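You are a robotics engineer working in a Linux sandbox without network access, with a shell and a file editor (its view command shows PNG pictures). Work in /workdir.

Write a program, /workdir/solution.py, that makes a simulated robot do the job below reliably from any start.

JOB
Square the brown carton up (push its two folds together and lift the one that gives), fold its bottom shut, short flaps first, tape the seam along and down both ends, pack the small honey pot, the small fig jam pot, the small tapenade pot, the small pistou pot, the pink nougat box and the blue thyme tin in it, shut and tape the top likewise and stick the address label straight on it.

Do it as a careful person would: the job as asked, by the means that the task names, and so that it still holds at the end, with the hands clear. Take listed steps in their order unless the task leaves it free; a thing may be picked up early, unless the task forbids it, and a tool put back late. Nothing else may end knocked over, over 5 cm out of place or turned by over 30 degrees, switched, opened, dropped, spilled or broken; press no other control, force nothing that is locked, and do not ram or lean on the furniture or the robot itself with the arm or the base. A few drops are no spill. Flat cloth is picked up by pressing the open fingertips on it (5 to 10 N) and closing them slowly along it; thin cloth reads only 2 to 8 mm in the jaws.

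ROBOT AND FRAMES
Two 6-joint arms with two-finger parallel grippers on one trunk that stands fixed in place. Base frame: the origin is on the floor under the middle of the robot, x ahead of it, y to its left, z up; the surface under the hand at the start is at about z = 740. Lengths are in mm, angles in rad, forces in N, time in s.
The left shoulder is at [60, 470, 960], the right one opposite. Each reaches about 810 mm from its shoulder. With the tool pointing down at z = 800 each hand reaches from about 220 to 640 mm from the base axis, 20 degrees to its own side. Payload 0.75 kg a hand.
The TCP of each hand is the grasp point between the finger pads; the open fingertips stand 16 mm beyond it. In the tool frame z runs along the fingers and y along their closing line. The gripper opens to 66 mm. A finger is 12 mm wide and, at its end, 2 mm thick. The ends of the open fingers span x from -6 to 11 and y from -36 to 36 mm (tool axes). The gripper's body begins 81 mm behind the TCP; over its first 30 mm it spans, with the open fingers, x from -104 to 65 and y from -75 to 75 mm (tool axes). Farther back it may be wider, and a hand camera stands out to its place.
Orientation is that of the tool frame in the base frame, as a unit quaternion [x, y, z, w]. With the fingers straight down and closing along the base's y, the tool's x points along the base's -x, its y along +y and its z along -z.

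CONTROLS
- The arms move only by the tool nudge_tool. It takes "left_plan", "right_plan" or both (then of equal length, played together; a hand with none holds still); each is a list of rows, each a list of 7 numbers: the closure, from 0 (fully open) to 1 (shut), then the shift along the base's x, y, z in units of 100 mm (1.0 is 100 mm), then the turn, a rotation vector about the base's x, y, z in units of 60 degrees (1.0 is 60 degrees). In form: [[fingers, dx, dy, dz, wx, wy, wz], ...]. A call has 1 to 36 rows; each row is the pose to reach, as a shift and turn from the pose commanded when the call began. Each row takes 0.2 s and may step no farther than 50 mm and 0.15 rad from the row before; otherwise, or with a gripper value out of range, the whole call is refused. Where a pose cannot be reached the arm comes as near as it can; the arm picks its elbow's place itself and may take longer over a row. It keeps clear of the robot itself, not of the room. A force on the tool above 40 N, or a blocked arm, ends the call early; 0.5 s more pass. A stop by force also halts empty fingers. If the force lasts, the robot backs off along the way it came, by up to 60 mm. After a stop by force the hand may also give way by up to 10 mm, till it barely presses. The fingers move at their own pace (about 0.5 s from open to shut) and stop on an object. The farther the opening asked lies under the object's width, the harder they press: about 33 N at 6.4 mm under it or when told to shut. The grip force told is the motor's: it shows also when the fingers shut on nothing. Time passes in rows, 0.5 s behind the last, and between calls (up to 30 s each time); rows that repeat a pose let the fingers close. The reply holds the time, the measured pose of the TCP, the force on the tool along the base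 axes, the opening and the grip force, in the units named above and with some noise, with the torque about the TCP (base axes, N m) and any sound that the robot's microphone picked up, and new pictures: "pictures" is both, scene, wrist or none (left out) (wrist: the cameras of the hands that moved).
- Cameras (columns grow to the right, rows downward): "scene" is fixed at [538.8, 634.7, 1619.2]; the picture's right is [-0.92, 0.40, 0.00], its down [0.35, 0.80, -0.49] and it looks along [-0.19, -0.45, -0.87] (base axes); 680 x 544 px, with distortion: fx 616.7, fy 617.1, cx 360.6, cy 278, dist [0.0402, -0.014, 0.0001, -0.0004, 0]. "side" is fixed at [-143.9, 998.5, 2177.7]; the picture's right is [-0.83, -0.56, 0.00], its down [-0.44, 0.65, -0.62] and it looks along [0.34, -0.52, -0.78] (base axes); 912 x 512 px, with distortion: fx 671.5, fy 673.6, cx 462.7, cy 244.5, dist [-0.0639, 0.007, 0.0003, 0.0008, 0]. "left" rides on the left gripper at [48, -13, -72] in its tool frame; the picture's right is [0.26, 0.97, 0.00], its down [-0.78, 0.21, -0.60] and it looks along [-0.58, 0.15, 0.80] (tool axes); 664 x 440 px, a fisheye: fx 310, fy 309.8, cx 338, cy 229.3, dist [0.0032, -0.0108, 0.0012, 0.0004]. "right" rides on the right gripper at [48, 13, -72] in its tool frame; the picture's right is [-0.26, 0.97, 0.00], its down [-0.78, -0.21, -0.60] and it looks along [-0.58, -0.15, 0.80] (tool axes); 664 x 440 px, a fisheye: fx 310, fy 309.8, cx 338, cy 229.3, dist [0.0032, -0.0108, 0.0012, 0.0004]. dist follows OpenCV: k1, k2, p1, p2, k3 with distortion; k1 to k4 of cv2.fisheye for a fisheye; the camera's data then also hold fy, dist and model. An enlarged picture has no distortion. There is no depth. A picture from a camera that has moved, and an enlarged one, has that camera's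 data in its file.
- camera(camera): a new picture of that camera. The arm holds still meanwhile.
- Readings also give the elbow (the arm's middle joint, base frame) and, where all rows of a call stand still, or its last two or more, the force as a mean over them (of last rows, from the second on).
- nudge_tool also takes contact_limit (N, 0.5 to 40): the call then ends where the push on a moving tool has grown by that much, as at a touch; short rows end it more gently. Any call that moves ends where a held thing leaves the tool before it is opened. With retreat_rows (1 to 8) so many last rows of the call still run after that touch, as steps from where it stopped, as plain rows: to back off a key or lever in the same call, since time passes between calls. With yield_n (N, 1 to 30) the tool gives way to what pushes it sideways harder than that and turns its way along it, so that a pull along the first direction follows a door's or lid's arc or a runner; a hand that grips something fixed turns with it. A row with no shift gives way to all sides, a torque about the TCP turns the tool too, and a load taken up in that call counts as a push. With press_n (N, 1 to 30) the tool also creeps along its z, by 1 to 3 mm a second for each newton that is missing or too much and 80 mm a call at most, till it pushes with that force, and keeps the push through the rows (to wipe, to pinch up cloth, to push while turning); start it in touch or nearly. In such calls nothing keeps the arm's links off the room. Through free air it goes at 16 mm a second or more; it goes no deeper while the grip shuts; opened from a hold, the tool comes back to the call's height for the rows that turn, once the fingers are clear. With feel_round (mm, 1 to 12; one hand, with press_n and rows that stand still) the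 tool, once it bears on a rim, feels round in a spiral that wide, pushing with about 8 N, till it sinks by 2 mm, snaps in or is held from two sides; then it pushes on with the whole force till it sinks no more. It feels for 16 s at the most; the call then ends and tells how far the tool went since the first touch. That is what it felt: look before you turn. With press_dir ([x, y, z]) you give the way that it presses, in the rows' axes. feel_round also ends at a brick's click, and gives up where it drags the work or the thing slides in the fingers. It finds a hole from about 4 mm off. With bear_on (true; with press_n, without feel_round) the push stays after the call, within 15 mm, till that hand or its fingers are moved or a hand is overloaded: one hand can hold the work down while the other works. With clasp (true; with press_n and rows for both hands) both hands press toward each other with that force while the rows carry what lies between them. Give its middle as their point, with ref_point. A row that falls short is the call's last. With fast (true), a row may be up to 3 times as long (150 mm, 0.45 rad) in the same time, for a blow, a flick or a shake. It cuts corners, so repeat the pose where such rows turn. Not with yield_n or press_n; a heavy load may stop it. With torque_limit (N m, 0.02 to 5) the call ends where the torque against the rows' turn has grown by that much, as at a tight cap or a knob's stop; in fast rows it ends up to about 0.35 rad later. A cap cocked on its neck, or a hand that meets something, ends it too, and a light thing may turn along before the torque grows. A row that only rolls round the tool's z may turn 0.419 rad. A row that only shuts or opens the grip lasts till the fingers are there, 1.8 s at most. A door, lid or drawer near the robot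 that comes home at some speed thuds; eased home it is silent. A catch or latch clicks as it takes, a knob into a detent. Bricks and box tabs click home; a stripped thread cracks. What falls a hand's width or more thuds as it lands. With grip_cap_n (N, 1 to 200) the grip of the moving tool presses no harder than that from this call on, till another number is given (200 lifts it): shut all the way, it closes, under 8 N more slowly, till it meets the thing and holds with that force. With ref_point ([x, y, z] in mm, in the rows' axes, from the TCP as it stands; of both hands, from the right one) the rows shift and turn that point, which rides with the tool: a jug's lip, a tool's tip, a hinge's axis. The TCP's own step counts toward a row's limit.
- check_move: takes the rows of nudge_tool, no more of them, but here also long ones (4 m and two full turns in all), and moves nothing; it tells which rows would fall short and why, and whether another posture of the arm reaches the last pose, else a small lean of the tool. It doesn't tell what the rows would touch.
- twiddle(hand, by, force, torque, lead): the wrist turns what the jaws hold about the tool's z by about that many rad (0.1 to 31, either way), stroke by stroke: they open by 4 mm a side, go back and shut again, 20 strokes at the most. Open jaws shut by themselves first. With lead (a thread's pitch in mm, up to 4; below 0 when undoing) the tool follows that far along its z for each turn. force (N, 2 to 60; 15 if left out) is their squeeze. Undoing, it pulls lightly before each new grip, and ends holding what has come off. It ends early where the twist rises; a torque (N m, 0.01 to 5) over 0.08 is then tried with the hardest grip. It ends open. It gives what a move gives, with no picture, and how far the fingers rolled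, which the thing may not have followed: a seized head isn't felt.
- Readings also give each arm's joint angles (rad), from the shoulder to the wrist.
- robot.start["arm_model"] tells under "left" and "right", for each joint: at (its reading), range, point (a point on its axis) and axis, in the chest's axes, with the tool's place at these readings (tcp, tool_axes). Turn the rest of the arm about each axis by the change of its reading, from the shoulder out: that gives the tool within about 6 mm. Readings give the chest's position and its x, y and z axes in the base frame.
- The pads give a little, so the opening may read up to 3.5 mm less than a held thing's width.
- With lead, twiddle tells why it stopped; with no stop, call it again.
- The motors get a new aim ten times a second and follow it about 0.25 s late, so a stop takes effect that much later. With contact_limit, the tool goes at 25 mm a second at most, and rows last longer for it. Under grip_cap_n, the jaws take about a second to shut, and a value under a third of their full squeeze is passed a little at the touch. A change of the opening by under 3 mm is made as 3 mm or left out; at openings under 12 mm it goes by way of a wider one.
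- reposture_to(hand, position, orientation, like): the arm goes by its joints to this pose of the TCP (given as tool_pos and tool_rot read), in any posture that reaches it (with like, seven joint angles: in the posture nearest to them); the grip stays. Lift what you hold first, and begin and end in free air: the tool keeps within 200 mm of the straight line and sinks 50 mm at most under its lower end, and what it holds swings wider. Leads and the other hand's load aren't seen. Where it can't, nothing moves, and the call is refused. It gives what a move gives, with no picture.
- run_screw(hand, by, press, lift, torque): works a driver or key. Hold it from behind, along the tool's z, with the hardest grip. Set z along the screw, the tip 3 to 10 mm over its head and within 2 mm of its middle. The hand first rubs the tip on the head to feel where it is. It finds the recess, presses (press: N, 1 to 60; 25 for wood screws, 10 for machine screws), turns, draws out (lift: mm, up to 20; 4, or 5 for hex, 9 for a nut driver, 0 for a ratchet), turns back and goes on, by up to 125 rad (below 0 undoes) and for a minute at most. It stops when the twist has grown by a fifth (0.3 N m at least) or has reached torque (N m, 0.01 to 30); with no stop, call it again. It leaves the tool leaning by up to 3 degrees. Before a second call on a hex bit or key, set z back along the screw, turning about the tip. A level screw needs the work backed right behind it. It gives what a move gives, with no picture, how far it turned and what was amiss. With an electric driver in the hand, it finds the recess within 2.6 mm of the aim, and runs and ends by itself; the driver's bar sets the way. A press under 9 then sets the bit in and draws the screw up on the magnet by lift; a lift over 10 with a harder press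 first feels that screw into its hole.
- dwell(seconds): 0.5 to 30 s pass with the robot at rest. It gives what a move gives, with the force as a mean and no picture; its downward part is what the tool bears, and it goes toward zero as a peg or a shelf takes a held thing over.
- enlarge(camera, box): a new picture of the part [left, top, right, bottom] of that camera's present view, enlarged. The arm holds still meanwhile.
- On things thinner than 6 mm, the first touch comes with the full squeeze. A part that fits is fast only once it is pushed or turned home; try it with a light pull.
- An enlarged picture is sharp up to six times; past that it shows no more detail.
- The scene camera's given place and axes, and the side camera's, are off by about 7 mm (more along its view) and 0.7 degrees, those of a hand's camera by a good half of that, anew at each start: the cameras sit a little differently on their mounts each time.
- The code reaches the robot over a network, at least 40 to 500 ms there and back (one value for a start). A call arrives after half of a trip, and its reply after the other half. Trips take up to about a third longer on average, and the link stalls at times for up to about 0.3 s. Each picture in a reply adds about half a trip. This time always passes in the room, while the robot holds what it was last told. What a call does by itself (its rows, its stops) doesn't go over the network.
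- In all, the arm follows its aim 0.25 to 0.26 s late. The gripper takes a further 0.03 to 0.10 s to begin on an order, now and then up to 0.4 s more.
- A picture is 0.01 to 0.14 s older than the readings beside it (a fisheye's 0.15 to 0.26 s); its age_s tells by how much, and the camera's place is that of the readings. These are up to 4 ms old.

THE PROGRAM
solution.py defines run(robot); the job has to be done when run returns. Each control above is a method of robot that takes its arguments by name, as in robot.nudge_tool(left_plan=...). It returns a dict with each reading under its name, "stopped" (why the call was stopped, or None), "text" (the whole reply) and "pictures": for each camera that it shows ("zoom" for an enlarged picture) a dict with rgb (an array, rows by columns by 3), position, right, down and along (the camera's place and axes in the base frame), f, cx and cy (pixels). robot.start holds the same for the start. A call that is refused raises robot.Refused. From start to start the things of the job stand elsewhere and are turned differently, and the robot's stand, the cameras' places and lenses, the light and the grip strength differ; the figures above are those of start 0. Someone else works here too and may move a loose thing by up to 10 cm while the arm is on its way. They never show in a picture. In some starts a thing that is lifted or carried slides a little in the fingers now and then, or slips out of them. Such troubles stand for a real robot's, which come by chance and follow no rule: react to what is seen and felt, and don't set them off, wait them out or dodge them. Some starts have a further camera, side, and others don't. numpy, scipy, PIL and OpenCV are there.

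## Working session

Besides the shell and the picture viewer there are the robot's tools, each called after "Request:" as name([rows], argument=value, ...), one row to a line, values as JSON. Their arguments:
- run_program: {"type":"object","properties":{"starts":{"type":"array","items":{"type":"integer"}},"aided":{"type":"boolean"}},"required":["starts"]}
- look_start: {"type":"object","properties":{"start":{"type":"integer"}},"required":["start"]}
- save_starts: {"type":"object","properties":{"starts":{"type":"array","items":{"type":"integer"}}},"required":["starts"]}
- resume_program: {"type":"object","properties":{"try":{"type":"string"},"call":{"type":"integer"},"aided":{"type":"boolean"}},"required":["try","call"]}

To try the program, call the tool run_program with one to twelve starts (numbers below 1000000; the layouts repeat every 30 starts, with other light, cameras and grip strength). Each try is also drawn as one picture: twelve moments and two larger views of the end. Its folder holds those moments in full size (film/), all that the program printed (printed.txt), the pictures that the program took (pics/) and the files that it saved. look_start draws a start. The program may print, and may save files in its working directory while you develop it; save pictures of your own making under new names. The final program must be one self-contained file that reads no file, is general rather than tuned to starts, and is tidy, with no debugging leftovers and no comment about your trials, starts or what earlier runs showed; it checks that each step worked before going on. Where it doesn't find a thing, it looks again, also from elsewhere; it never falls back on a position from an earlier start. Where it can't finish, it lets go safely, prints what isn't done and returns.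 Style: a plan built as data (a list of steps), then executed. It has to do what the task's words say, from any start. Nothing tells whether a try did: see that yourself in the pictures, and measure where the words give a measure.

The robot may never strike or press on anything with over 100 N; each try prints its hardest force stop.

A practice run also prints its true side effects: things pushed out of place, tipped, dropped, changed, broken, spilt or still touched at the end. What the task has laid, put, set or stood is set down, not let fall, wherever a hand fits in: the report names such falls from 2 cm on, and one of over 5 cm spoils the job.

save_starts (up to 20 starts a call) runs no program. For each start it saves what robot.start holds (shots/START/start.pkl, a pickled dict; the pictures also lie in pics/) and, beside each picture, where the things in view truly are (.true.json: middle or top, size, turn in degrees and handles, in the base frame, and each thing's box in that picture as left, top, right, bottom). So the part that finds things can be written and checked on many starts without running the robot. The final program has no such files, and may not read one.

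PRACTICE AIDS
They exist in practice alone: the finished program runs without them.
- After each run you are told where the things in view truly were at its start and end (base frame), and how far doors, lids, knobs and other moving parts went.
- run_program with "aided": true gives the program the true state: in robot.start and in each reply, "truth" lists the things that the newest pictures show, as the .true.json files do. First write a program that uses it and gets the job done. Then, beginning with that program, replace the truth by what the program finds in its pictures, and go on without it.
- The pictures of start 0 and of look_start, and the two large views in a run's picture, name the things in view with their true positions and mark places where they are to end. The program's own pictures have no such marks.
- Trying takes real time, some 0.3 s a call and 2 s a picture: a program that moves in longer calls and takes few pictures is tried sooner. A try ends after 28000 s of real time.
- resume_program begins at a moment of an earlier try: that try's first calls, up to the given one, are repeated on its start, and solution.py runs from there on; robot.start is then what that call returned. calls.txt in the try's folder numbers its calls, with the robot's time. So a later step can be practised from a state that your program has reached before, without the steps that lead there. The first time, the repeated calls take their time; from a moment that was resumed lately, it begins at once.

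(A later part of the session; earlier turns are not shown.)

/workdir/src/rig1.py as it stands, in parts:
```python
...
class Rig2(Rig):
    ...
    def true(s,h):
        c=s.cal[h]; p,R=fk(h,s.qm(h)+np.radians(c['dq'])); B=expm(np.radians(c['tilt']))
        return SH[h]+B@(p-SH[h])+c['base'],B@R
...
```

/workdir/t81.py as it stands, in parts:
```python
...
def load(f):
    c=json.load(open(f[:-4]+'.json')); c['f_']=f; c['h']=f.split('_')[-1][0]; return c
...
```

View /workdir/v/b.png

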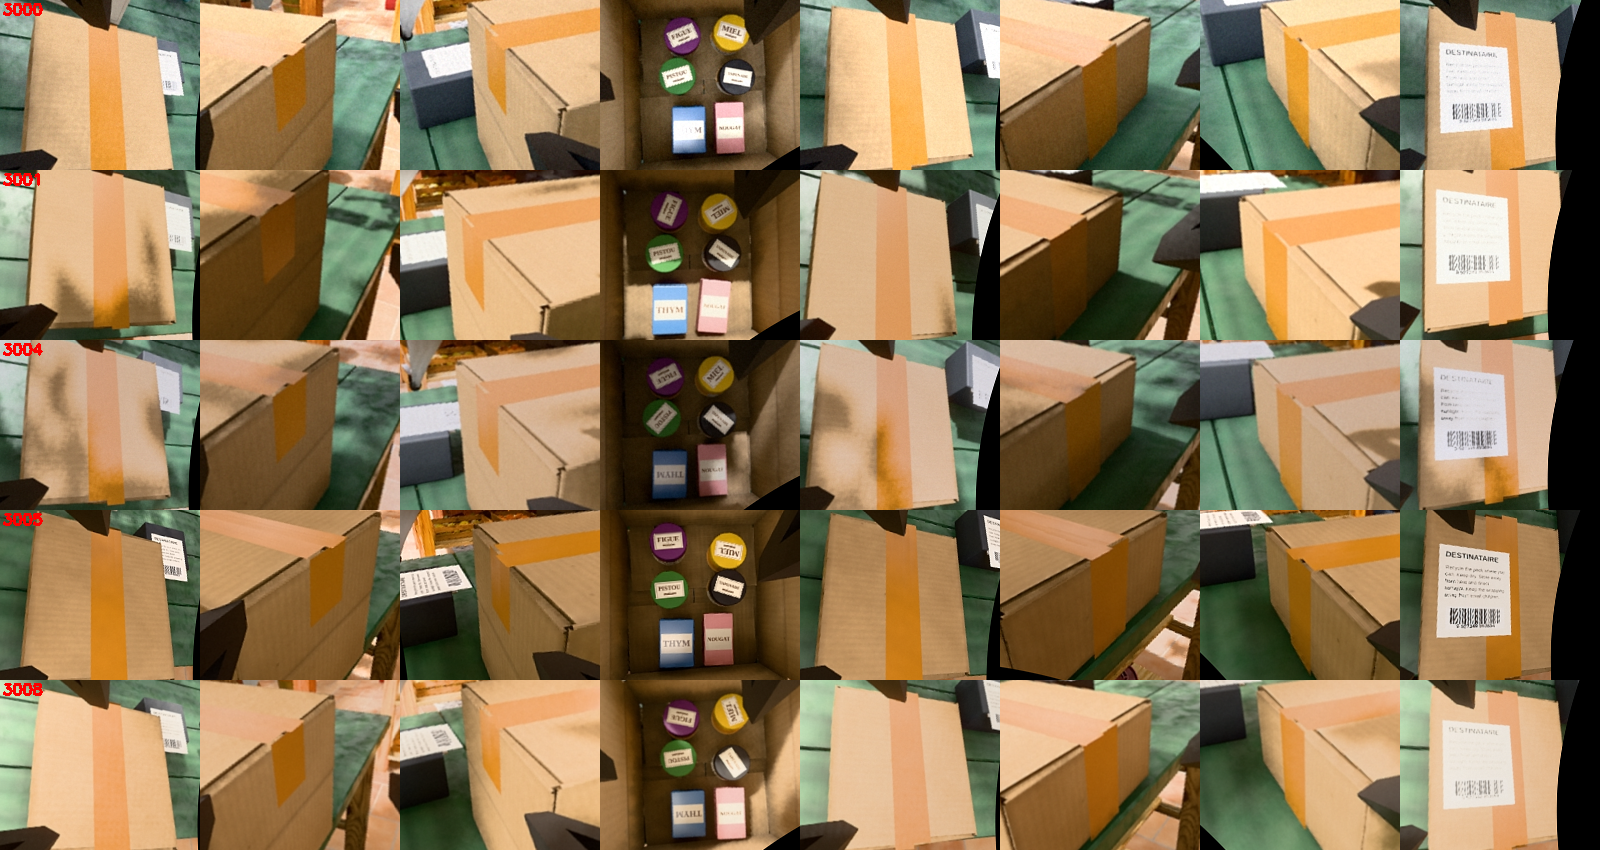

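View /workdir/v/a.png

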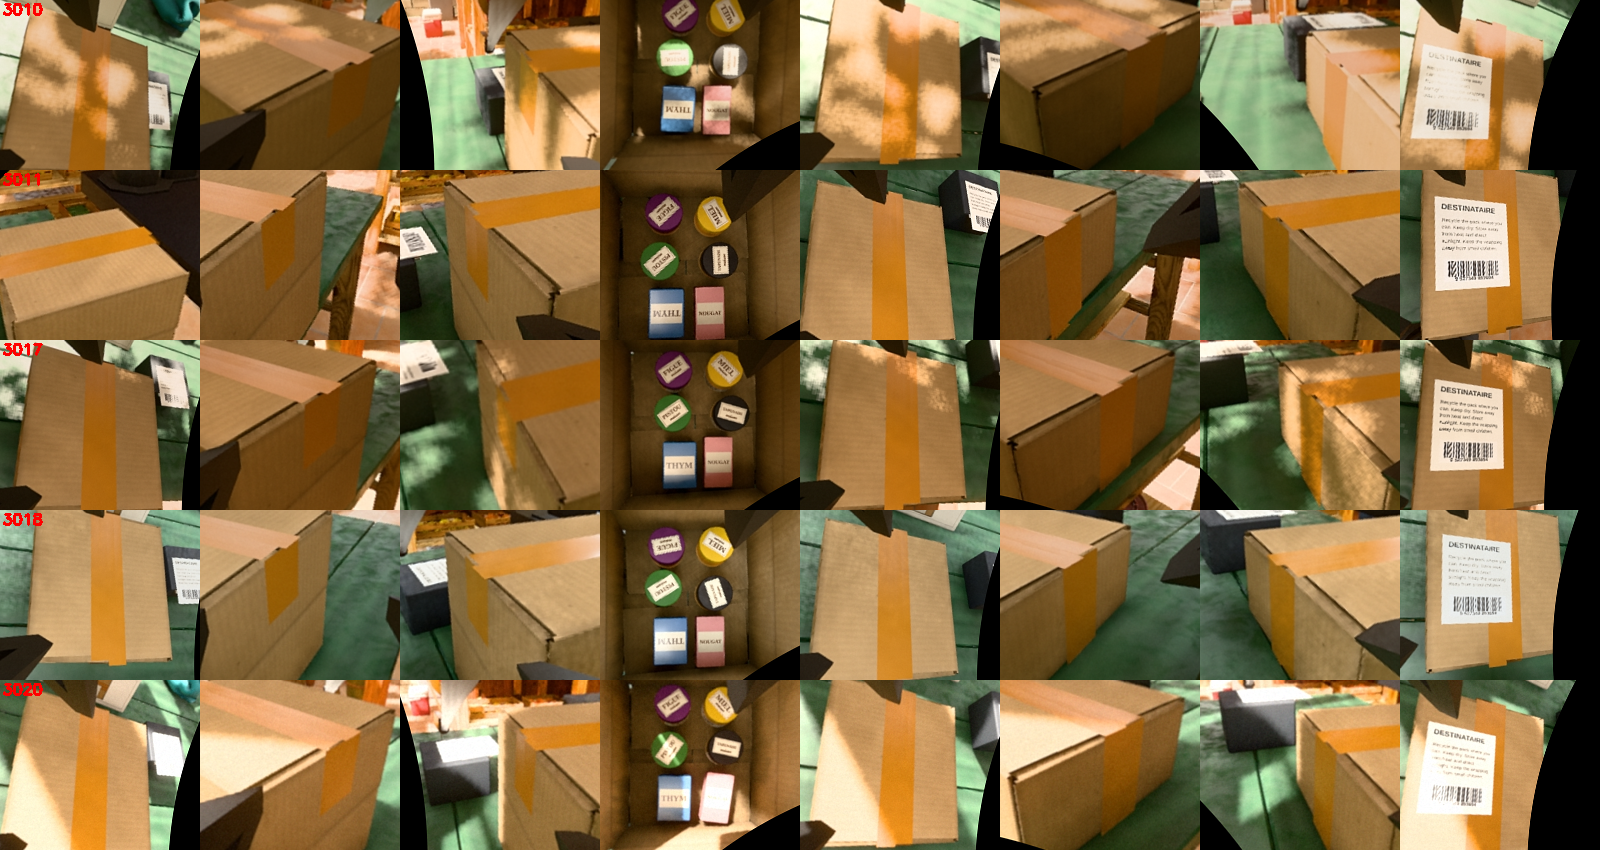

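```bash
cd /workdir
cmp solution.py old/solution086.py && echo same; python3 - <<'E'
import json,glob
for f in glob.glob('shots/0/pics/*scene.true.json'):
    d=json.load(open(f)); print([k for k in d]); print({k:v for k,v in d.items() if k!='things'}); print([ (t['name'],{k:v for k,v in t.items() if 'goal' in k}) for t in d['things'] if any('goal' in k for k in t)])
E
```

```text
same
['time_s', 'things']
{'time_s': 0.0}
[]
```

Request:
run_program(starts=[4022,4023,4026,4027,4029,4032,4033,4034,4035,4036])

```text
start 4022: the program ran to its end; ended at 1168 s after 557 calls; force stops 0; side effects: none; picture: runs/087_start4022/film.png
truly, at the start (base frame, mm): small honey pot middle [547.0, 310.0, 769.0], turned 156.0 degrees; brown carton inside top [417.0, 123.0, 838.0], turned -86.0 degrees; small fig jam pot middle [467.0, 345.0, 769.0], turned 156.0 degrees; small tapenade pot middle [580.0, 385.0, 769.0], turned 156.0 degrees; small pistou pot middle [500.0, 420.0, 769.0], turned 156.0 degrees; pink nougat box middle [613.0, 460.0, 762.0], turned 156.0 degrees; blue thyme tin middle [532.0, 495.0, 765.0], turned 156.0 degrees; address label middle [564.0, -255.0, 815.0], turned -95.0 degrees; brown carton left bottom flap middle [366.0, 130.0, 749.0], turned to 0.0 degrees (shut 90.0, open 0.0); brown carton front bottom flap middle [363.0, 119.0, 742.0], turned to 0.0 degrees (shut 90.0, open 0.0); brown carton back bottom flap middle [376.0, -70.0, 752.0], turned to 0.0 degrees (shut 90.0, open 0.0); brown carton right bottom flap middle [380.0, -80.0, 745.0], turned to -0.0 degrees (shut 90.0, open 0.0); brown carton left wall middle [456.0, 136.0, 749.0], turned to 2.0 degrees (shut 90.0, open 0.0); brown carton back wall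 middle [470.0, -64.0, 752.0], turned to 178.0 degrees (shut 90.0, open 0.0); brown carton right wall middle [470.0, -74.0, 745.0], turned to 2.0 degrees (shut 90.0, open 0.0); brown carton left top flap middle [546.0, 142.0, 749.0], turned to 0.0 degrees (shut 90.0, open 0.0)
truly, at the end (base frame, mm): brown carton middle [396.0, 62.0, 787.0], turned 0.0 degrees; small honey pot middle [465.0, -72.0, 768.0], turned 37.0 degrees; brown carton inside top [397.0, -35.0, 748.0], turned 0.0 degrees; small tapenade pot middle [403.0, -71.0, 768.0], turned 2.0 degrees; small pistou pot middle [410.0, 4.0, 768.0], turned 157.0 degrees; pink nougat box middle [334.0, -69.0, 761.0], turned 85.0 degrees; blue thyme tin middle [338.0, -7.0, 764.0], turned 90.0 degrees; address label middle [403.0, 8.0, 835.0], turned -89.0 degrees; red tape gun middle [479.0, -406.0, 769.0], turned 0.0 degrees; brown carton back wall middle [404.0, -132.0, 787.0], turned to 92.0 degrees (shut 90.0, open 0.0); brown carton back top flap middle [404.0, -84.0, 833.0], turned to 90.1 degrees (shut 90.0, open 0.0); preserves board middle [540.0, 403.0, 744.0], turned 156.0 degrees; label feeder middle [592.0, -257.0, 777.0], turned -95.0 degrees; brown carton left top flap middle [342.0, -34.0, 829.0], turned to 90.0 degrees (shut 90.0, open 0.0); brown carton front top flap middle [397.0, 14.0, 833.0], turned to 90.2 degrees (shut 90.0, open 0.0); brown carton right top flap middle [459.0, -36.0, 829.0], turned to 90.0 degrees (shut 90.0, open 0.0)
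truly, parts that move: brown carton left bottom flap turns from 90 (shut) to 0 (open) degrees: 0 at the start, 0 to 125.4 on the way, 89.8 at the end; brown carton front bottom flap turns from 90 (shut) to 0 (open) degrees: 0 at the start, -2.1 to 90.3 on the way, 90 at the end; brown carton back bottom flap turns from 90 (shut) to 0 (open) degrees: 0 at the start, -0.1 to 90.3 on the way, 90 at the end; brown carton right bottom flap turns from 90 (shut) to 0 (open) degrees: -0 at the start, -0 to 123.4 on the way, 89.8 at the end; brown carton left wall turns from 90 (shut) to 0 (open) degrees: 2 at the start, 2 to 135 on the way, 88 at the end; brown carton back wall turns from 90 (shut) to 0 (open) degrees: 178 at the start, 45 to 178 on the way, 92 at the end; brown carton right wall turns from 90 (shut) to 0 (open) degrees: 2 at the start, 2 to 135 on the way, 88 at the end; brown carton left top flap turns from 90 (shut) to 0 (open) degrees: 0 at the start, 0 to 108.2 on the way, 90 at the end
The carton is packed, taped and labelled.

start 4023: the program ran to its end; ended at 1031 s after 559 calls; force stops 0; side effects: none; picture: runs/087_start4023/film.png
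truly, at the start (base frame, mm): brown carton middle [440.0, 125.0, 742.0], turned -90.0 degrees; small honey pot middle [394.0, 328.0, 769.0], turned -179.0 degrees; brown carton inside top [400.0, 125.0, 838.0], turned -90.0 degrees; small fig jam pot middle [306.0, 326.0, 769.0], turned -179.0 degrees; small tapenade pot middle [393.0, 410.0, 769.0], turned -179.0 degrees; small pistou pot middle [305.0, 408.0, 769.0], turned -179.0 degrees; pink nougat box middle [392.0, 492.0, 762.0], turned -179.0 degrees; blue thyme tin middle [304.0, 490.0, 765.0], turned -179.0 degrees; address label middle [492.0, -265.0, 815.0], turned -90.0 degrees; red tape gun middle [441.0, -400.0, 769.0], turned 0.0 degrees; preserves board middle [349.0, 409.0, 744.0], turned -179.0 degrees; label feeder middle [520.0, -265.0, 777.0], turned -90.0 degrees; brown carton left bottom flap middle [350.0, 135.0, 749.0], turned to 0.0 degrees (shut 90.0, open 0.0); brown carton left wall middle [440.0, 135.0, 749.0], turned to 2.0 degrees (shut 90.0, open 0.0); brown carton front bottom flap middle [346.0, 125.0, 742.0], turned to 0.0 degrees (shut 90.0, open 0.0)
truly, at the end (base frame, mm): brown carton middle [398.0, 68.0, 787.0], turned 0.0 degrees; small honey pot middle [473.0, -62.0, 768.0], turned 0.0 degrees; brown carton inside top [397.0, -28.0, 748.0], turned 0.0 degrees; small fig jam pot middle [470.0, 2.0, 768.0], turned 160.0 degrees; small tapenade pot middle [417.0, -69.0, 768.0], turned -144.0 degrees; small pistou pot middle [411.0, 6.0, 768.0], turned 175.0 degrees; pink nougat box middle [338.0, -58.0, 761.0], turned -90.0 degrees; blue thyme tin middle [340.0, -1.0, 764.0], turned 89.0 degrees; address label middle [402.0, 11.0, 835.0], turned -91.0 degrees;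 preserves board middle [349.0, 409.0, 744.0], turned -179.0 degrees; red tape gun middle [441.0, -398.0, 769.0], turned 1.0 degrees; label feeder middle [520.0, -265.0, 777.0], turned -90.0 degrees; brown carton back wall middle [403.0, -125.0, 787.0], turned to 91.8 degrees (shut 90.0, open 0.0); brown carton back top flap middle [403.0, -77.0, 833.0], turned to 90.2 degrees (shut 90.0, open 0.0); brown carton left top flap middle [342.0, -27.0, 829.0], turned to 90.0 degrees (shut 90.0, open 0.0); brown carton front top flap middle [398.0, 20.0, 833.0], turned to 90.2 degrees (shut 90.0, open 0.0)
truly, parts that move: brown carton left bottom flap turns from 90 (shut) to 0 (open) degrees: 0 at the start, 0 to 125.9 on the way, 89.8 at the end; brown carton left wall turns from 90 (shut) to 0 (open) degrees: 2 at the start, 2 to 135 on the way, 88.2 at the end; brown carton front bottom flap turns from 90 (shut) to 0 (open) degrees: 0 at the start, -2.3 to 90.3 on the way, 90 at the end; brown carton back wall turns from 90 (shut) to 0 (open) degrees: 178 at the start, 45 to 178 on the way, 91.8 at the end; brown carton back bottom flap turns from 90 (shut) to 0 (open) degrees: 0 at the start, 0 to 90.3 on the way, 90 at the end; brown carton right bottom flap turns from 90 (shut) to 0 (open) degrees: -0 at the start, -0 to 121.9 on the way, 89.8 at the end; brown carton right wall turns from 90 (shut) to 0 (open) degrees: 2 at the start, 2 to 135 on the way, 88.2 at the end; brown carton back top flap turns from 90 (shut) to 0 (open) degrees: 0 at the start, -1 to 90.3 on the way, 90.2 at the end
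Could not pack the pistou pot: the pistou pot is not where it was.
The carton is packed, taped and labelled.

start 4026: the program ran to its end; ended at 1030 s after 547 calls; force stops 0; side effects: none; picture: runs/087_start4026/film.png
truly, at the start (base frame, mm): brown carton middle [490.0, 125.0, 742.0], turned -90.0 degrees; small honey pot middle [494.0, 508.0, 769.0], turned -55.0 degrees; brown carton inside top [450.0, 125.0, 838.0], turned -90.0 degrees; small fig jam pot middle [545.0, 436.0, 769.0], turned -55.0 degrees; small tapenade pot middle [427.0, 461.0, 769.0], turned -55.0 degrees; small pistou pot middle [478.0, 389.0, 769.0], turned -55.0 degrees; pink nougat box middle [360.0, 413.0, 762.0], turned -55.0 degrees; blue thyme tin middle [411.0, 342.0, 765.0], turned -55.0 degrees; address label middle [542.0, -265.0, 815.0], turned -90.0 degrees; brown carton left bottom flap middle [400.0, 135.0, 749.0], turned to 0.0 degrees (shut 90.0, open 0.0); brown carton front bottom flap middle [396.0, 125.0, 742.0], turned to 0.0 degrees (shut 90.0, open 0.0); brown carton back bottom flap middle [396.0, -65.0, 752.0], turned to 0.0 degrees (shut 90.0, open 0.0); brown carton right bottom flap middle [400.0, -75.0, 745.0], turned to -0.0 degrees (shut 90.0, open 0.0); preserves board middle [452.0, 425.0, 744.0], turned -55.0 degrees; brown carton left wall middle [490.0, 135.0, 749.0], turned to 2.0 degrees (shut 90.0, open 0.0); brown carton back wall middle [490.0, -65.0, 752.0], turned to 178.0 degrees (shut 90.0, open 0.0)
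truly, at the end (base frame, mm): brown carton middle [399.0, 66.0, 787.0], turned 0.0 degrees; small honey pot middle [474.0, -65.0, 768.0], turned -115.0 degrees; brown carton inside top [400.0, -31.0, 748.0], turned 0.0 degrees; small fig jam pot middle [468.0, 5.0, 768.0], turned -54.0 degrees; small tapenade pot middle [413.0, -71.0, 768.0], turned -5.0 degrees; small pistou pot middle [412.0, 6.0, 768.0], turned -54.0 degrees; pink nougat box middle [341.0, -61.0, 761.0], turned -90.0 degrees; blue thyme tin middle [344.0, -2.0, 764.0], turned -90.0 degrees; address label middle [403.0, 7.0, 835.0], turned -89.0 degrees; preserves board middle [452.0, 425.0, 744.0], turned -55.0 degrees; red tape gun middle [490.0, -398.0, 769.0], turned 1.0 degrees; brown carton back wall middle [407.0, -127.0, 787.0], turned to 91.7 degrees (shut 90.0, open 0.0); brown carton back top flap middle [406.0, -79.0, 833.0], turned to 90.1 degrees (shut 90.0, open 0.0); label feeder middle [570.0, -265.0, 777.0], turned -90.0 degrees; brown carton left top flap middle [344.0, -30.0, 829.0], turned to 90.0 degrees (shut 90.0, open 0.0); brown carton front top flap middle [400.0, 18.0, 833.0], turned to 90.2 degrees (shut 90.0, open 0.0)
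truly, parts that move: brown carton left bottom flap turns from 90 (shut) to 0 (open) degrees: 0 at the start, 0 to 124.4 on the way, 89.8 at the end; brown carton front bottom flap turns from 90 (shut) to 0 (open) degrees: 0 at the start, -1.6 to 90.3 on the way, 90 at the end; brown carton back bottom flap turns from 90 (shut) to 0 (open) degrees: 0 at the start, -0.2 to 90.3 on the way, 90 at the end; brown carton right bottom flap turns from 90 (shut) to 0 (open) degrees: -0 at the start, -0 to 122.8 on the way, 89.8 at the end; brown carton left wall turns from 90 (shut) to 0 (open) degrees: 2 at the start, 2 to 135 on the way, 88.3 at the end; brown carton back wall turns from 90 (shut) to 0 (open) degrees: 178 at the start, 45 to 178 on the way, 91.7 at the end; brown carton right wall turns from 90 (shut) to 0 (open) degrees: 2 at the start, 2 to 135 on the way, 88.3 at the end; brown carton back top flap turns from 90 (shut) to 0 (open) degrees: 0 at the start, -0.2 to 90.3 on the way, 90.1 at the end
The carton is packed, taped and labelled.

start 4027: the program ran to its end; ended at 1186 s after 543 calls; force stops 0; side effects: none; picture: runs/087_start4027/film.png
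truly, at the start (base frame, mm): brown carton middle [390.0, 75.0, 742.0], turned -90.0 degrees; small honey pot middle [499.0, 408.0, 769.0], turned -88.0 degrees; brown carton inside top [350.0, 75.0, 838.0], turned -90.0 degrees; small fig jam pot middle [503.0, 320.0, 769.0], turned -88.0 degrees; small tapenade pot middle [418.0, 405.0, 769.0], turned -88.0 degrees; small pistou pot middle [421.0, 317.0, 769.0], turned -88.0 degrees; pink nougat box middle [336.0, 402.0, 762.0], turned -88.0 degrees; blue thyme tin middle [339.0, 314.0, 765.0], turned -88.0 degrees; address label middle [442.0, -315.0, 815.0], turned -90.0 degrees; brown carton left bottom flap middle [300.0, 85.0, 749.0], turned to 0.0 degrees (shut 90.0, open 0.0); brown carton front bottom flap middle [296.0, 75.0, 742.0], turned to 0.0 degrees (shut 90.0, open 0.0); brown carton left wall middle [390.0, 85.0, 749.0], turned to 2.0 degrees (shut 90.0, open 0.0); brown carton back bottom flap middle [296.0, -115.0, 752.0], turned to 0.0 degrees (shut 90.0, open 0.0); brown carton back wall middle [390.0, -115.0, 752.0], turned to 178.0 degrees (shut 90.0, open 0.0); brown carton left top flap middle [480.0, 85.0, 749.0], turned to 0.0 degrees (shut 90.0, open 0.0); brown carton front top flap middle [484.0, 75.0, 742.0], turned to 0.0 degrees (shut 90.0, open 0.0)
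truly, at the end (base frame, mm): brown carton middle [398.0, 66.0, 787.0], turned 0.0 degrees; small honey pot middle [473.0, -73.0, 768.0], turned 135.0 degrees; brown carton inside top [397.0, -31.0, 748.0], turned 0.0 degrees; small fig jam pot middle [470.0, 3.0, 768.0], turned -67.0 degrees; small tapenade pot middle [413.0, -68.0, 768.0], turned -93.0 degrees; small pistou pot middle [415.0, 8.0, 768.0], turned -87.0 degrees; pink nougat box middle [341.0, -63.0, 761.0], turned -100.0 degrees; blue thyme tin middle [340.0, 0.0, 764.0], turned -92.0 degrees; address label middle [398.0, 5.0, 835.0], turned -90.0 degrees; label feeder middle [470.0, -315.0, 777.0], turned -90.0 degrees; red tape gun middle [386.0, -449.0, 769.0], turned 0.0 degrees; preserves board middle [419.0, 361.0, 744.0], turned -88.0 degrees; brown carton back wall middle [403.0, -128.0, 787.0], turned to 92.0 degrees (shut 90.0, open 0.0); brown carton back top flap middle [403.0, -80.0, 833.0], turned to 90.1 degrees (shut 90.0, open 0.0); brown carton left top flap middle [342.0, -29.0, 829.0], turned to 90.0 degrees (shut 90.0, open 0.0); brown carton front top flap middle [397.0, 18.0, 833.0], turned to 90.2 degrees (shut 90.0, open 0.0)
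truly, parts that move: brown carton left bottom flap turns from 90 (shut) to 0 (open) degrees: 0 at the start, 0 to 126.4 on the way, 89.8 at the end; brown carton front bottom flap turns from 90 (shut) to 0 (open) degrees: 0 at the start, -1.7 to 90.4 on the way, 90 at the end; brown carton left wall turns from 90 (shut) to 0 (open) degrees: 2 at the start, 2 to 135 on the way, 88 at the end; brown carton back bottom flap turns from 90 (shut) to 0 (open) degrees: 0 at the start, -0.1 to 90.3 on the way, 90 at the end; brown carton back wall turns from 90 (shut) to 0 (open) degrees: 178 at the start, 45 to 178 on the way, 92 at the end; brown carton left top flap turns from 90 (shut) to 0 (open) degrees: 0 at the start, 0 to 106.2 on the way, 90 at the end; brown carton front top flap turns from 90 (shut) to 0 (open) degrees: 0 at the start, 0 to 90.3 on the way, 90.2 at the end; brown carton back top flap turns from 90 (shut) to 0 (open) degrees: 0 at the start, -1 to 90.3 on the way, 90.1 at the end
The carton is packed, taped and labelled.

start 4029: the program ran to its end; ended at 887 s after 477 calls; force stops 0; side effects: none; picture: runs/087_start4029/film.png
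truly, at the start (base frame, mm): brown carton middle [367.0, 104.0, 742.0], turned -80.0 degrees; small honey pot middle [413.0, 413.0, 769.0], turned -78.0 degrees; brown carton inside top [328.0, 97.0, 838.0], turned -80.0 degrees; small fig jam pot middle [431.0, 327.0, 769.0], turned -78.0 degrees; small tapenade pot middle [333.0, 396.0, 769.0], turned -78.0 degrees; small pistou pot middle [351.0, 310.0, 769.0], turned -78.0 degrees; pink nougat box middle [253.0, 379.0, 762.0], turned -78.0 degrees; blue thyme tin middle [271.0, 293.0, 765.0], turned -78.0 degrees; address label middle [470.0, -263.0, 815.0], turned -91.0 degrees; red tape gun middle [387.0, -407.0, 769.0], turned -3.0 degrees; preserves board middle [342.0, 353.0, 744.0], turned -78.0 degrees; label feeder middle [498.0, -264.0, 777.0], turned -91.0 degrees; brown carton left wall middle [365.0, 114.0, 749.0], turned to 2.0 degrees (shut 90.0, open 0.0); brown carton left bottom flap middle [277.0, 98.0, 749.0], turned to 0.0 degrees (shut 90.0, open 0.0); brown carton left top flap middle [454.0, 130.0, 749.0], turned to 0.0 degrees (shut 90.0, open 0.0); brown carton front bottom flap middle [275.0, 88.0, 742.0], turned to 0.0 degrees (shut 90.0, open 0.0)
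truly, at the end (base frame, mm): brown carton middle [406.0, 56.0, 881.0], turned -178.0 degrees; small honey pot middle [413.0, 413.0, 769.0], turned -78.0 degrees; brown carton inside top [409.0, -40.0, 921.0], turned -178.0 degrees; small fig jam pot middle [431.0, 327.0, 769.0], turned -78.0 degrees; small tapenade pot middle [333.0, 396.0, 769.0], turned -78.0 degrees; small pistou pot middle [351.0, 310.0, 769.0], turned -78.0 degrees; pink nougat box middle [253.0, 379.0, 762.0], turned -78.0 degrees; blue thyme tin middle [271.0, 293.0, 765.0], turned -78.0 degrees; address label middle [470.0, -263.0, 815.0], turned -91.0 degrees; brown carton back wall middle [413.0, -137.0, 881.0], turned to 90.0 degrees (shut 90.0, open 0.0); preserves board middle [342.0, 353.0, 744.0], turned -78.0 degrees; red tape gun middle [442.0, -371.0, 769.0], turned -39.0 degrees; brown carton back bottom flap middle [411.0, -89.0, 927.0], turned to 90.2 degrees (shut 90.0, open 0.0); label feeder middle [498.0, -264.0, 777.0], turned -91.0 degrees; brown carton back top flap middle [413.0, -137.0, 788.0], turned to -0.0 degrees (shut 90.0, open 0.0); brown carton right bottom flap middle [351.0, -42.0, 923.0], turned to 90.0 degrees (shut 90.0, open 0.0)
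truly, parts that move: brown carton left wall turns from 90 (shut) to 0 (open) degrees: 2 at the start, 2 to 135 on the way, 90 at the end; brown carton left bottom flap turns from 90 (shut) to 0 (open) degrees: 0 at the start, 0 to 124.3 on the way, 90 at the end; brown carton left top flap turns from 90 (shut) to 0 (open) degrees: 0 at the start, 0 to 0.4 on the way, 0.4 at the end; brown carton front bottom flap turns from 90 (shut) to 0 (open) degrees: 0 at the start, -2 to 90.3 on the way, 90.3 at the end; brown carton back bottom flap turns from 90 (shut) to 0 (open) degrees: 0 at the start, 0 to 90.3 on the way, 90.2 at the end; brown carton right bottom flap turns from 90 (shut) to 0 (open) degrees: -0 at the start, -0 to 124.3 on the way, 90 at the end; brown carton back wall turns from 90 (shut) to 0 (open) degrees: 178 at the start, 45 to 178 on the way, 90 at the end; brown carton right wall turns from 90 (shut) to 0 (open) degrees: 2 at the start, 2 to 135 on the way, 90 at the end
Could not tape the bottom: the flaps have sprung open.
Could not tape the bottom: the tape (seam) is not to be seen.
Could not tape the bottom: the tape (near) is not to be seen.
Could not tape the bottom: the tape (near) is not to be seen.
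Could not tape the bottom: a move was stopped: stopped in row 6 (right hand): the held thing left the tool; the commanded pose is now the measured one.
Not done: tape the bottom; put the tape gun back; turn to the top; lay the carton on its end wall; stand it on its bottom; push it toward the goods; pack the honey pot; pack the fig jam pot; pack the tapenade pot; pack the pistou pot; pack the nougat box; pack the thyme tin; fold the short top flaps; push the carton toward the tape gun; fold the long top flaps; take the tape gun; tape the top; put the tape gun back; stick the label on; take the hands away

start 4032: the program ran to its end; ended at 1019 s after 549 calls; force stops 0; side effects: none; picture: runs/087_start4032/film.png
truly, at the start (base frame, mm): brown carton middle [407.0, 124.0, 742.0], turned -80.0 degrees; small honey pot middle [304.0, 417.0, 769.0], turned 68.0 degrees; brown carton inside top [368.0, 117.0, 838.0], turned -80.0 degrees; small fig jam pot middle [337.0, 498.0, 769.0], turned 68.0 degrees; small tapenade pot middle [380.0, 386.0, 769.0], turned 68.0 degrees; small pistou pot middle [413.0, 468.0, 769.0], turned 68.0 degrees; pink nougat box middle [456.0, 356.0, 762.0], turned 68.0 degrees; blue thyme tin middle [489.0, 437.0, 765.0], turned 68.0 degrees; address label middle [446.0, -258.0, 815.0], turned -87.0 degrees; brown carton back bottom flap middle [347.0, -80.0, 752.0], turned to 0.0 degrees (shut 90.0, open 0.0); brown carton back wall middle [440.0, -63.0, 752.0], turned to 178.0 degrees (shut 90.0, open 0.0); brown carton left bottom flap middle [317.0, 118.0, 749.0], turned to 0.0 degrees (shut 90.0, open 0.0); brown carton front bottom flap middle [315.0, 107.0, 742.0], turned to 0.0 degrees (shut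 90.0, open 0.0); brown carton left wall middle [405.0, 134.0, 749.0], turned to 2.0 degrees (shut 90.0, open 0.0); brown carton back top flap middle [532.0, -47.0, 752.0], turned to 0.0 degrees (shut 90.0, open 0.0); brown carton left top flap middle [494.0, 149.0, 749.0], turned to 0.0 degrees (shut 90.0, open 0.0)
truly, at the end (base frame, mm): brown carton middle [397.0, 65.0, 787.0], turned 1.0 degrees; small honey pot middle [471.0, -76.0, 768.0], turned -93.0 degrees; brown carton inside top [398.0, -32.0, 748.0], turned 1.0 degrees; small fig jam pot middle [464.0, 2.0, 768.0], turned -51.0 degrees; small tapenade pot middle [407.0, -69.0, 768.0], turned -164.0 degrees; small pistou pot middle [414.0, 6.0, 768.0], turned 88.0 degrees; pink nougat box middle [339.0, -64.0, 761.0], turned 90.0 degrees; blue thyme tin middle [342.0, -7.0, 764.0], turned 91.0 degrees; address label middle [400.0, 7.0, 835.0], turned -88.0 degrees; red tape gun middle [392.0, -405.0, 769.0], turned 4.0 degrees; label feeder middle [474.0, -256.0, 777.0], turned -87.0 degrees; preserves board middle [397.0, 427.0, 744.0], turned 68.0 degrees; brown carton back wall middle [405.0, -129.0, 787.0], turned to 92.0 degrees (shut 90.0, open 0.0); brown carton back top flap middle [405.0, -81.0, 833.0], turned to 90.1 degrees (shut 90.0, open 0.0); brown carton left top flap middle [342.0, -31.0, 829.0], turned to 90.0 degrees (shut 90.0, open 0.0); brown carton front top flap middle [397.0, 16.0, 833.0], turned to 90.2 degrees (shut 90.0, open 0.0)
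truly, parts that move: brown carton back bottom flap turns from 90 (shut) to 0 (open) degrees: 0 at the start, -0.1 to 90.3 on the way, 90 at the end; brown carton back wall turns from 90 (shut) to 0 (open) degrees: 178 at the start, 45 to 178 on the way, 92 at the end; brown carton left bottom flap turns from 90 (shut) to 0 (open) degrees: 0 at the start, 0 to 124.6 on the way, 89.8 at the end; brown carton front bottom flap turns from 90 (shut) to 0 (open) degrees: 0 at the start, -2.2 to 90.4 on the way, 90 at the end; brown carton left wall turns from 90 (shut) to 0 (open) degrees: 2 at the start, 2 to 135 on the way, 88 at the end; brown carton back top flap turns from 90 (shut) to 0 (open) degrees: 0 at the start, -0.2 to 90.3 on the way, 90.1 at the end; brown carton left top flap turns from 90 (shut) to 0 (open) degrees: 0 at the start, 0 to 106.6 on the way, 90 at the end; brown carton right bottom flap turns from 90 (shut) to 0 (open) degrees: -0 at the start, -0 to 123.5 on the way, 89.8 at the end
The carton is packed, taped and labelled.

start 4033: the program ran to its end; ended at 1058 s after 541 calls; force stops 0; side effects: none; picture: runs/087_start4033/film.png
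truly, at the start (base frame, mm): brown carton middle [440.0, 125.0, 742.0], turned -90.0 degrees; small honey pot middle [346.0, 492.0, 769.0], turned -14.0 degrees; brown carton inside top [400.0, 125.0, 838.0], turned -90.0 degrees; small fig jam pot middle [432.0, 471.0, 769.0], turned -14.0 degrees; small tapenade pot middle [326.0, 413.0, 769.0], turned -14.0 degrees; small pistou pot middle [412.0, 391.0, 769.0], turned -14.0 degrees; pink nougat box middle [307.0, 333.0, 762.0], turned -14.0 degrees; blue thyme tin middle [392.0, 312.0, 765.0], turned -14.0 degrees; address label middle [492.0, -265.0, 815.0], turned -90.0 degrees; brown carton back bottom flap middle [346.0, -65.0, 752.0], turned to 0.0 degrees (shut 90.0, open 0.0); brown carton right bottom flap middle [350.0, -75.0, 745.0], turned to -0.0 degrees (shut 90.0, open 0.0); brown carton back wall middle [440.0, -65.0, 752.0], turned to 178.0 degrees (shut 90.0, open 0.0); brown carton left bottom flap middle [350.0, 135.0, 749.0], turned to 0.0 degrees (shut 90.0, open 0.0); brown carton front bottom flap middle [346.0, 125.0, 742.0], turned to 0.0 degrees (shut 90.0, open 0.0); brown carton left wall middle [440.0, 135.0, 749.0], turned to 2.0 degrees (shut 90.0, open 0.0); preserves board middle [369.0, 402.0, 744.0], turned -14.0 degrees
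truly, at the end (base frame, mm): brown carton middle [404.0, 67.0, 787.0], turned 0.0 degrees; small honey pot middle [478.0, -66.0, 768.0], turned -135.0 degrees; brown carton inside top [404.0, -30.0, 748.0], turned 0.0 degrees; small fig jam pot middle [472.0, 1.0, 768.0], turned -54.0 degrees; small tapenade pot middle [420.0, -71.0, 768.0], turned -1.0 degrees; small pistou pot middle [424.0, 9.0, 768.0], turned -32.0 degrees; pink nougat box middle [342.0, -62.0, 761.0], turned -90.0 degrees; blue thyme tin middle [344.0, -2.0, 764.0], turned -90.0 degrees; address label middle [410.0, 10.0, 835.0], turned -90.0 degrees; preserves board middle [369.0, 402.0, 744.0], turned -14.0 degrees; red tape gun middle [449.0, -396.0, 769.0], turned 1.0 degrees; label feeder middle [520.0, -265.0, 777.0], turned -90.0 degrees; brown carton back wall middle [411.0, -127.0, 787.0], turned to 92.0 degrees (shut 90.0, open 0.0); brown carton back top flap middle [411.0, -79.0, 833.0], turned to 90.1 degrees (shut 90.0, open 0.0); brown carton left top flap middle [349.0, -29.0, 829.0], turned to 90.0 degrees (shut 90.0, open 0.0); brown carton front top flap middle [404.0, 18.0, 833.0], turned to 90.2 degrees (shut 90.0, open 0.0)
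truly, parts that move: brown carton back bottom flap turns from 90 (shut) to 0 (open) degrees: 0 at the start, -0.7 to 90.3 on the way, 90 at the end; brown carton right bottom flap turns from 90 (shut) to 0 (open) degrees: -0 at the start, -0 to 124.5 on the way, 89.8 at the end; brown carton back wall turns from 90 (shut) to 0 (open) degrees: 178 at the start, 45 to 178 on the way, 92 at the end; brown carton left bottom flap turns from 90 (shut) to 0 (open) degrees: 0 at the start, 0 to 124.5 on the way, 89.8 at the end; brown carton front bottom flap turns from 90 (shut) to 0 (open) degrees: 0 at the start, -1.7 to 90.3 on the way, 90 at the end; brown carton left wall turns from 90 (shut) to 0 (open) degrees: 2 at the start, 2 to 135 on the way, 88 at the end; brown carton back top flap turns from 90 (shut) to 0 (open) degrees: 0 at the start, -0.8 to 90.3 on the way, 90.1 at the end; brown carton right top flap turns from 90 (shut) to 0 (open) degrees: -0 at the start, -0 to 109.8 on the way, 90 at the end
The carton is packed, taped and labelled.

start 4034: the program ran to its end; ended at 1089 s after 553 calls; force stops 0; side effects: none; picture: runs/087_start4034/film.png
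truly, at the start (base frame, mm): brown carton middle [440.0, 125.0, 742.0], turned -90.0 degrees; small honey pot middle [390.0, 308.0, 769.0], turned 91.0 degrees; brown carton inside top [400.0, 125.0, 838.0], turned -90.0 degrees; small fig jam pot middle [389.0, 396.0, 769.0], turned 91.0 degrees; small tapenade pot middle [472.0, 309.0, 769.0], turned 91.0 degrees; small pistou pot middle [471.0, 397.0, 769.0], turned 91.0 degrees; pink nougat box middle [554.0, 310.0, 762.0], turned 91.0 degrees; blue thyme tin middle [553.0, 398.0, 765.0], turned 91.0 degrees; address label middle [492.0, -265.0, 815.0], turned -90.0 degrees; brown carton back bottom flap middle [346.0, -65.0, 752.0], turned to 0.0 degrees (shut 90.0, open 0.0); brown carton left bottom flap middle [350.0, 135.0, 749.0], turned to 0.0 degrees (shut 90.0, open 0.0); brown carton front bottom flap middle [346.0, 125.0, 742.0], turned to 0.0 degrees (shut 90.0, open 0.0); brown carton back wall middle [440.0, -65.0, 752.0], turned to 178.0 degrees (shut 90.0, open 0.0); brown carton left wall middle [440.0, 135.0, 749.0], turned to 2.0 degrees (shut 90.0, open 0.0); preserves board middle [471.0, 353.0, 744.0], turned 91.0 degrees; brown carton back top flap middle [534.0, -65.0, 752.0], turned to 0.0 degrees (shut 90.0, open 0.0)
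truly, at the end (base frame, mm): brown carton middle [397.0, 61.0, 787.0], turned -1.0 degrees; small honey pot middle [468.0, -75.0, 768.0], turned 31.0 degrees; brown carton inside top [396.0, -36.0, 748.0], turned -1.0 degrees; small fig jam pot middle [470.0, -4.0, 768.0], turned 92.0 degrees; small tapenade pot middle [405.0, -75.0, 768.0], turned -4.0 degrees; small pistou pot middle [410.0, 0.0, 768.0], turned 92.0 degrees; pink nougat box middle [336.0, -65.0, 761.0], turned -90.0 degrees; blue thyme tin middle [338.0, -9.0, 764.0], turned 89.0 degrees; address label middle [398.0, 3.0, 835.0], turned -90.0 degrees; red tape gun middle [445.0, -395.0, 769.0], turned 1.0 degrees; preserves board middle [471.0, 353.0, 744.0], turned 91.0 degrees; label feeder middle [520.0, -265.0, 777.0], turned -90.0 degrees; brown carton back wall middle [399.0, -133.0, 787.0], turned to 91.1 degrees (shut 90.0, open 0.0); brown carton back top flap middle [399.0, -85.0, 833.0], turned to 90.2 degrees (shut 90.0, open 0.0); brown carton left top flap middle [340.0, -34.0, 829.0], turned to 90.0 degrees (shut 90.0, open 0.0); brown carton front top flap middle [397.0, 13.0, 833.0], turned to 90.2 degrees (shut 90.0, open 0.0)
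truly, parts that move: brown carton back bottom flap turns from 90 (shut) to 0 (open) degrees: 0 at the start, 0 to 90.3 on the way, 90 at the end; brown carton left bottom flap turns from 90 (shut) to 0 (open) degrees: 0 at the start, 0 to 126.2 on the way, 89.8 at the end; brown carton front bottom flap turns from 90 (shut) to 0 (open) degrees: 0 at the start, -1.8 to 90.4 on the way, 90 at the end; brown carton back wall turns from 90 (shut) to 0 (open) degrees: 178 at the start, 45 to 178 on the way, 91.1 at the end; brown carton left wall turns from 90 (shut) to 0 (open) degrees: 2 at the start, 2 to 135 on the way, 88.9 at the end; brown carton back top flap turns from 90 (shut) to 0 (open) degrees: 0 at the start, -0.4 to 90.3 on the way, 90.2 at the end; brown carton left top flap turns from 90 (shut) to 0 (open) degrees: 0 at the start, 0 to 106 on the way, 90 at the end; brown carton right bottom flap turns from 90 (shut) to 0 (open) degrees: -0 at the start, -0 to 123.4 on the way, 89.8 at the end
The carton is packed, taped and labelled.

start 4035: the program ran to its end; ended at 1043 s after 549 calls; force stops 0; side effects: none; picture: runs/087_start4035/film.png
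truly, at the start (base frame, mm): brown carton middle [433.0, 112.0, 742.0], turned -98.0 degrees; small honey pot middle [389.0, 350.0, 769.0], turned 100.0 degrees; brown carton inside top [394.0, 118.0, 838.0], turned -98.0 degrees; small fig jam pot middle [373.0, 436.0, 769.0], turned 100.0 degrees; small tapenade pot middle [469.0, 365.0, 769.0], turned 100.0 degrees; small pistou pot middle [453.0, 451.0, 769.0], turned 100.0 degrees; pink nougat box middle [550.0, 379.0, 762.0], turned 100.0 degrees; blue thyme tin middle [534.0, 466.0, 765.0], turned 100.0 degrees; address label middle [492.0, -265.0, 815.0], turned -90.0 degrees; brown carton left bottom flap middle [346.0, 135.0, 749.0], turned to 0.0 degrees (shut 90.0, open 0.0); brown carton back bottom flap middle [313.0, -63.0, 752.0], turned to 0.0 degrees (shut 90.0, open 0.0); brown carton front bottom flap middle [340.0, 125.0, 742.0], turned to 0.0 degrees (shut 90.0, open 0.0); brown carton left wall middle [435.0, 122.0, 749.0], turned to 2.0 degrees (shut 90.0, open 0.0); brown carton back wall middle [406.0, -76.0, 752.0], turned to 178.0 degrees (shut 90.0, open 0.0); brown carton left top flap middle [524.0, 109.0, 749.0], turned to 0.0 degrees (shut 90.0, open 0.0); brown carton back top flap middle [499.0, -89.0, 752.0], turned to 0.0 degrees (shut 90.0, open 0.0)
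truly, at the end (base frame, mm): brown carton middle [403.0, 63.0, 787.0], turned 2.0 degrees; small honey pot middle [482.0, -70.0, 768.0], turned 41.0 degrees; small fig jam pot middle [476.0, 1.0, 768.0], turned 79.0 degrees; small tapenade pot middle [418.0, -72.0, 768.0], turned 10.0 degrees; small pistou pot middle [418.0, 1.0, 768.0], turned 103.0 degrees; pink nougat box middle [349.0, -62.0, 761.0], turned -88.0 degrees; blue thyme tin middle [349.0, -10.0, 764.0], turned 91.0 degrees; address label middle [407.0, 2.0, 835.0], turned -88.0 degrees; red tape gun middle [466.0, -400.0, 769.0], turned 2.0 degrees; preserves board middle [461.0, 408.0, 744.0], turned 100.0 degrees; label feeder middle [520.0, -265.0, 777.0], turned -90.0 degrees; brown carton back wall middle [415.0, -130.0, 787.0], turned to 92.0 degrees (shut 90.0, open 0.0); brown carton back top flap middle [413.0, -82.0, 833.0], turned to 90.2 degrees (shut 90.0, open 0.0); brown carton left top flap middle [350.0, -34.0, 829.0], turned to 90.0 degrees (shut 90.0, open 0.0); brown carton front top flap middle [404.0, 15.0, 833.0], turned to 90.2 degrees (shut 90.0, open 0.0); brown carton back bottom flap middle [413.0, -82.0, 742.0], turned to 90.0 degrees (shut 90.0, open 0.0)
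truly, parts that move: brown carton left bottom flap turns from 90 (shut) to 0 (open) degrees: 0 at the start, 0 to 125.2 on the way, 89.8 at the end; brown carton back bottom flap turns from 90 (shut) to 0 (open) degrees: 0 at the start, -0.2 to 90.3 on the way, 90 at the end; brown carton front bottom flap turns from 90 (shut) to 0 (open) degrees: 0 at the start, -1.8 to 90.3 on the way, 90 at the end; brown carton left wall turns from 90 (shut) to 0 (open) degrees: 2 at the start, 2 to 135 on the way, 88 at the end; brown carton back wall turns from 90 (shut) to 0 (open) degrees: 178 at the start, 45 to 178 on the way, 92 at the end; brown carton left top flap turns from 90 (shut) to 0 (open) degrees: 0 at the start, 0 to 108.4 on the way, 90 at the end; brown carton back top flap turns from 90 (shut) to 0 (open) degrees: 0 at the start, -0.4 to 90.3 on the way, 90.2 at the end; brown carton front top flap turns from 90 (shut) to 0 (open) degrees: 0 at the start, 0 to 90.3 on the way, 90.2 at the end
The carton is packed, taped and labelled.

start 4036: the program ran to its end; ended at 804 s after 441 calls; force stops 0; side effects: none; picture: runs/087_start4036/film.png
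truly, at the start (base frame, mm): brown carton middle [357.0, 73.0, 742.0], turned -86.0 degrees; small honey pot middle [375.0, 470.0, 769.0], turned -14.0 degrees; brown carton inside top [318.0, 70.0, 838.0], turned -86.0 degrees; small fig jam pot middle [461.0, 449.0, 769.0], turned -14.0 degrees; small tapenade pot middle [355.0, 391.0, 769.0], turned -14.0 degrees; small pistou pot middle [440.0, 369.0, 769.0], turned -14.0 degrees; pink nougat box middle [335.0, 312.0, 762.0], turned -14.0 degrees; blue thyme tin middle [420.0, 290.0, 765.0], turned -14.0 degrees; address label middle [431.0, -306.0, 815.0], turned -84.0 degrees; brown carton left bottom flap middle [267.0, 77.0, 749.0], turned to 0.0 degrees (shut 90.0, open 0.0); brown carton front bottom flap middle [264.0, 66.0, 742.0], turned to 0.0 degrees (shut 90.0, open 0.0); brown carton left wall middle [357.0, 83.0, 749.0], turned to 2.0 degrees (shut 90.0, open 0.0); brown carton back bottom flap middle [277.0, -123.0, 752.0], turned to 0.0 degrees (shut 90.0, open 0.0); brown carton back wall middle [370.0, -117.0, 752.0], turned to 178.0 degrees (shut 90.0, open 0.0); brown carton left top flap middle [446.0, 89.0, 749.0], turned to 0.0 degrees (shut 90.0, open 0.0); brown carton front top flap middle [451.0, 79.0, 742.0], turned to 0.0 degrees (shut 90.0, open 0.0)
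truly, at the end (base frame, mm): brown carton middle [404.0, 171.0, 787.0], turned 0.0 degrees; small honey pot middle [483.0, 32.0, 768.0], turned -111.0 degrees; brown carton inside top [404.0, 74.0, 748.0], turned 0.0 degrees; small fig jam pot middle [475.0, 108.0, 768.0], turned -54.0 degrees; small tapenade pot middle [417.0, 34.0, 768.0], turned -5.0 degrees; small pistou pot middle [419.0, 111.0, 768.0], turned -33.0 degrees; pink nougat box middle [335.0, 311.0, 762.0], turned -14.0 degrees; blue thyme tin middle [420.0, 290.0, 765.0], turned -14.0 degrees; address label middle [431.0, -306.0, 815.0], turned -84.0 degrees; brown carton front top flap middle [404.0, 170.0, 881.0], turned to 1.3 degrees (shut 90.0, open 0.0); label feeder middle [459.0, -303.0, 777.0], turned -84.0 degrees; preserves board middle [398.0, 380.0, 744.0], turned -14.0 degrees; red tape gun middle [428.0, -451.0, 769.0], turned 2.0 degrees; brown carton left top flap middle [300.0, 74.0, 877.0], turned to 0.0 degrees (shut 90.0, open 0.0); brown carton right top flap middle [513.0, 75.0, 877.0], turned to 1.1 degrees (shut 90.0, open 0.0); brown carton front bottom flap middle [404.0, 123.0, 742.0], turned to 90.1 degrees (shut 90.0, open 0.0)
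truly, parts that move: brown carton left bottom flap turns from 90 (shut) to 0 (open) degrees: 0 at the start, 0 to 124.8 on the way, 89.9 at the end; brown carton front bottom flap turns from 90 (shut) to 0 (open) degrees: 0 at the start, -1.3 to 90.3 on the way, 90.1 at the end; brown carton left wall turns from 90 (shut) to 0 (open) degrees: 2 at the start, 2 to 135 on the way, 88.2 at the end; brown carton back bottom flap turns from 90 (shut) to 0 (open) degrees: 0 at the start, -0.2 to 90.3 on the way, 90.1 at the end; brown carton back wall turns from 90 (shut) to 0 (open) degrees: 178 at the start, 45 to 178 on the way, 91.8 at the end; brown carton left top flap turns from 90 (shut) to 0 (open) degrees: 0 at the start, 0 to 0 on the way, 0 at the end; brown carton front top flap turns from 90 (shut) to 0 (open) degrees: 0 at the start, 0 to 3.3 on the way, 1.3 at the end; brown carton back top flap turns from 90 (shut) to 0 (open) degrees: 0 at the start, -0.6 to 0.2 on the way, -0 at the end
Could not pack the nougat box: the nougat box is not where it was.
Could not pack the nougat box: the nougat box is not where it was.
Could not pack the nougat box: the nougat box is not where it was.
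Could not pack the nougat box: the nougat box is not where it was.
Could not pack the nougat box: the nougat box is not where it was.
Not done: pack the nougat box; pack the thyme tin; fold the short top flaps; push the carton toward the tape gun; fold the long top flaps; take the tape gun; tape the top; put the tape gun back; stick the label on; take the hands away
```

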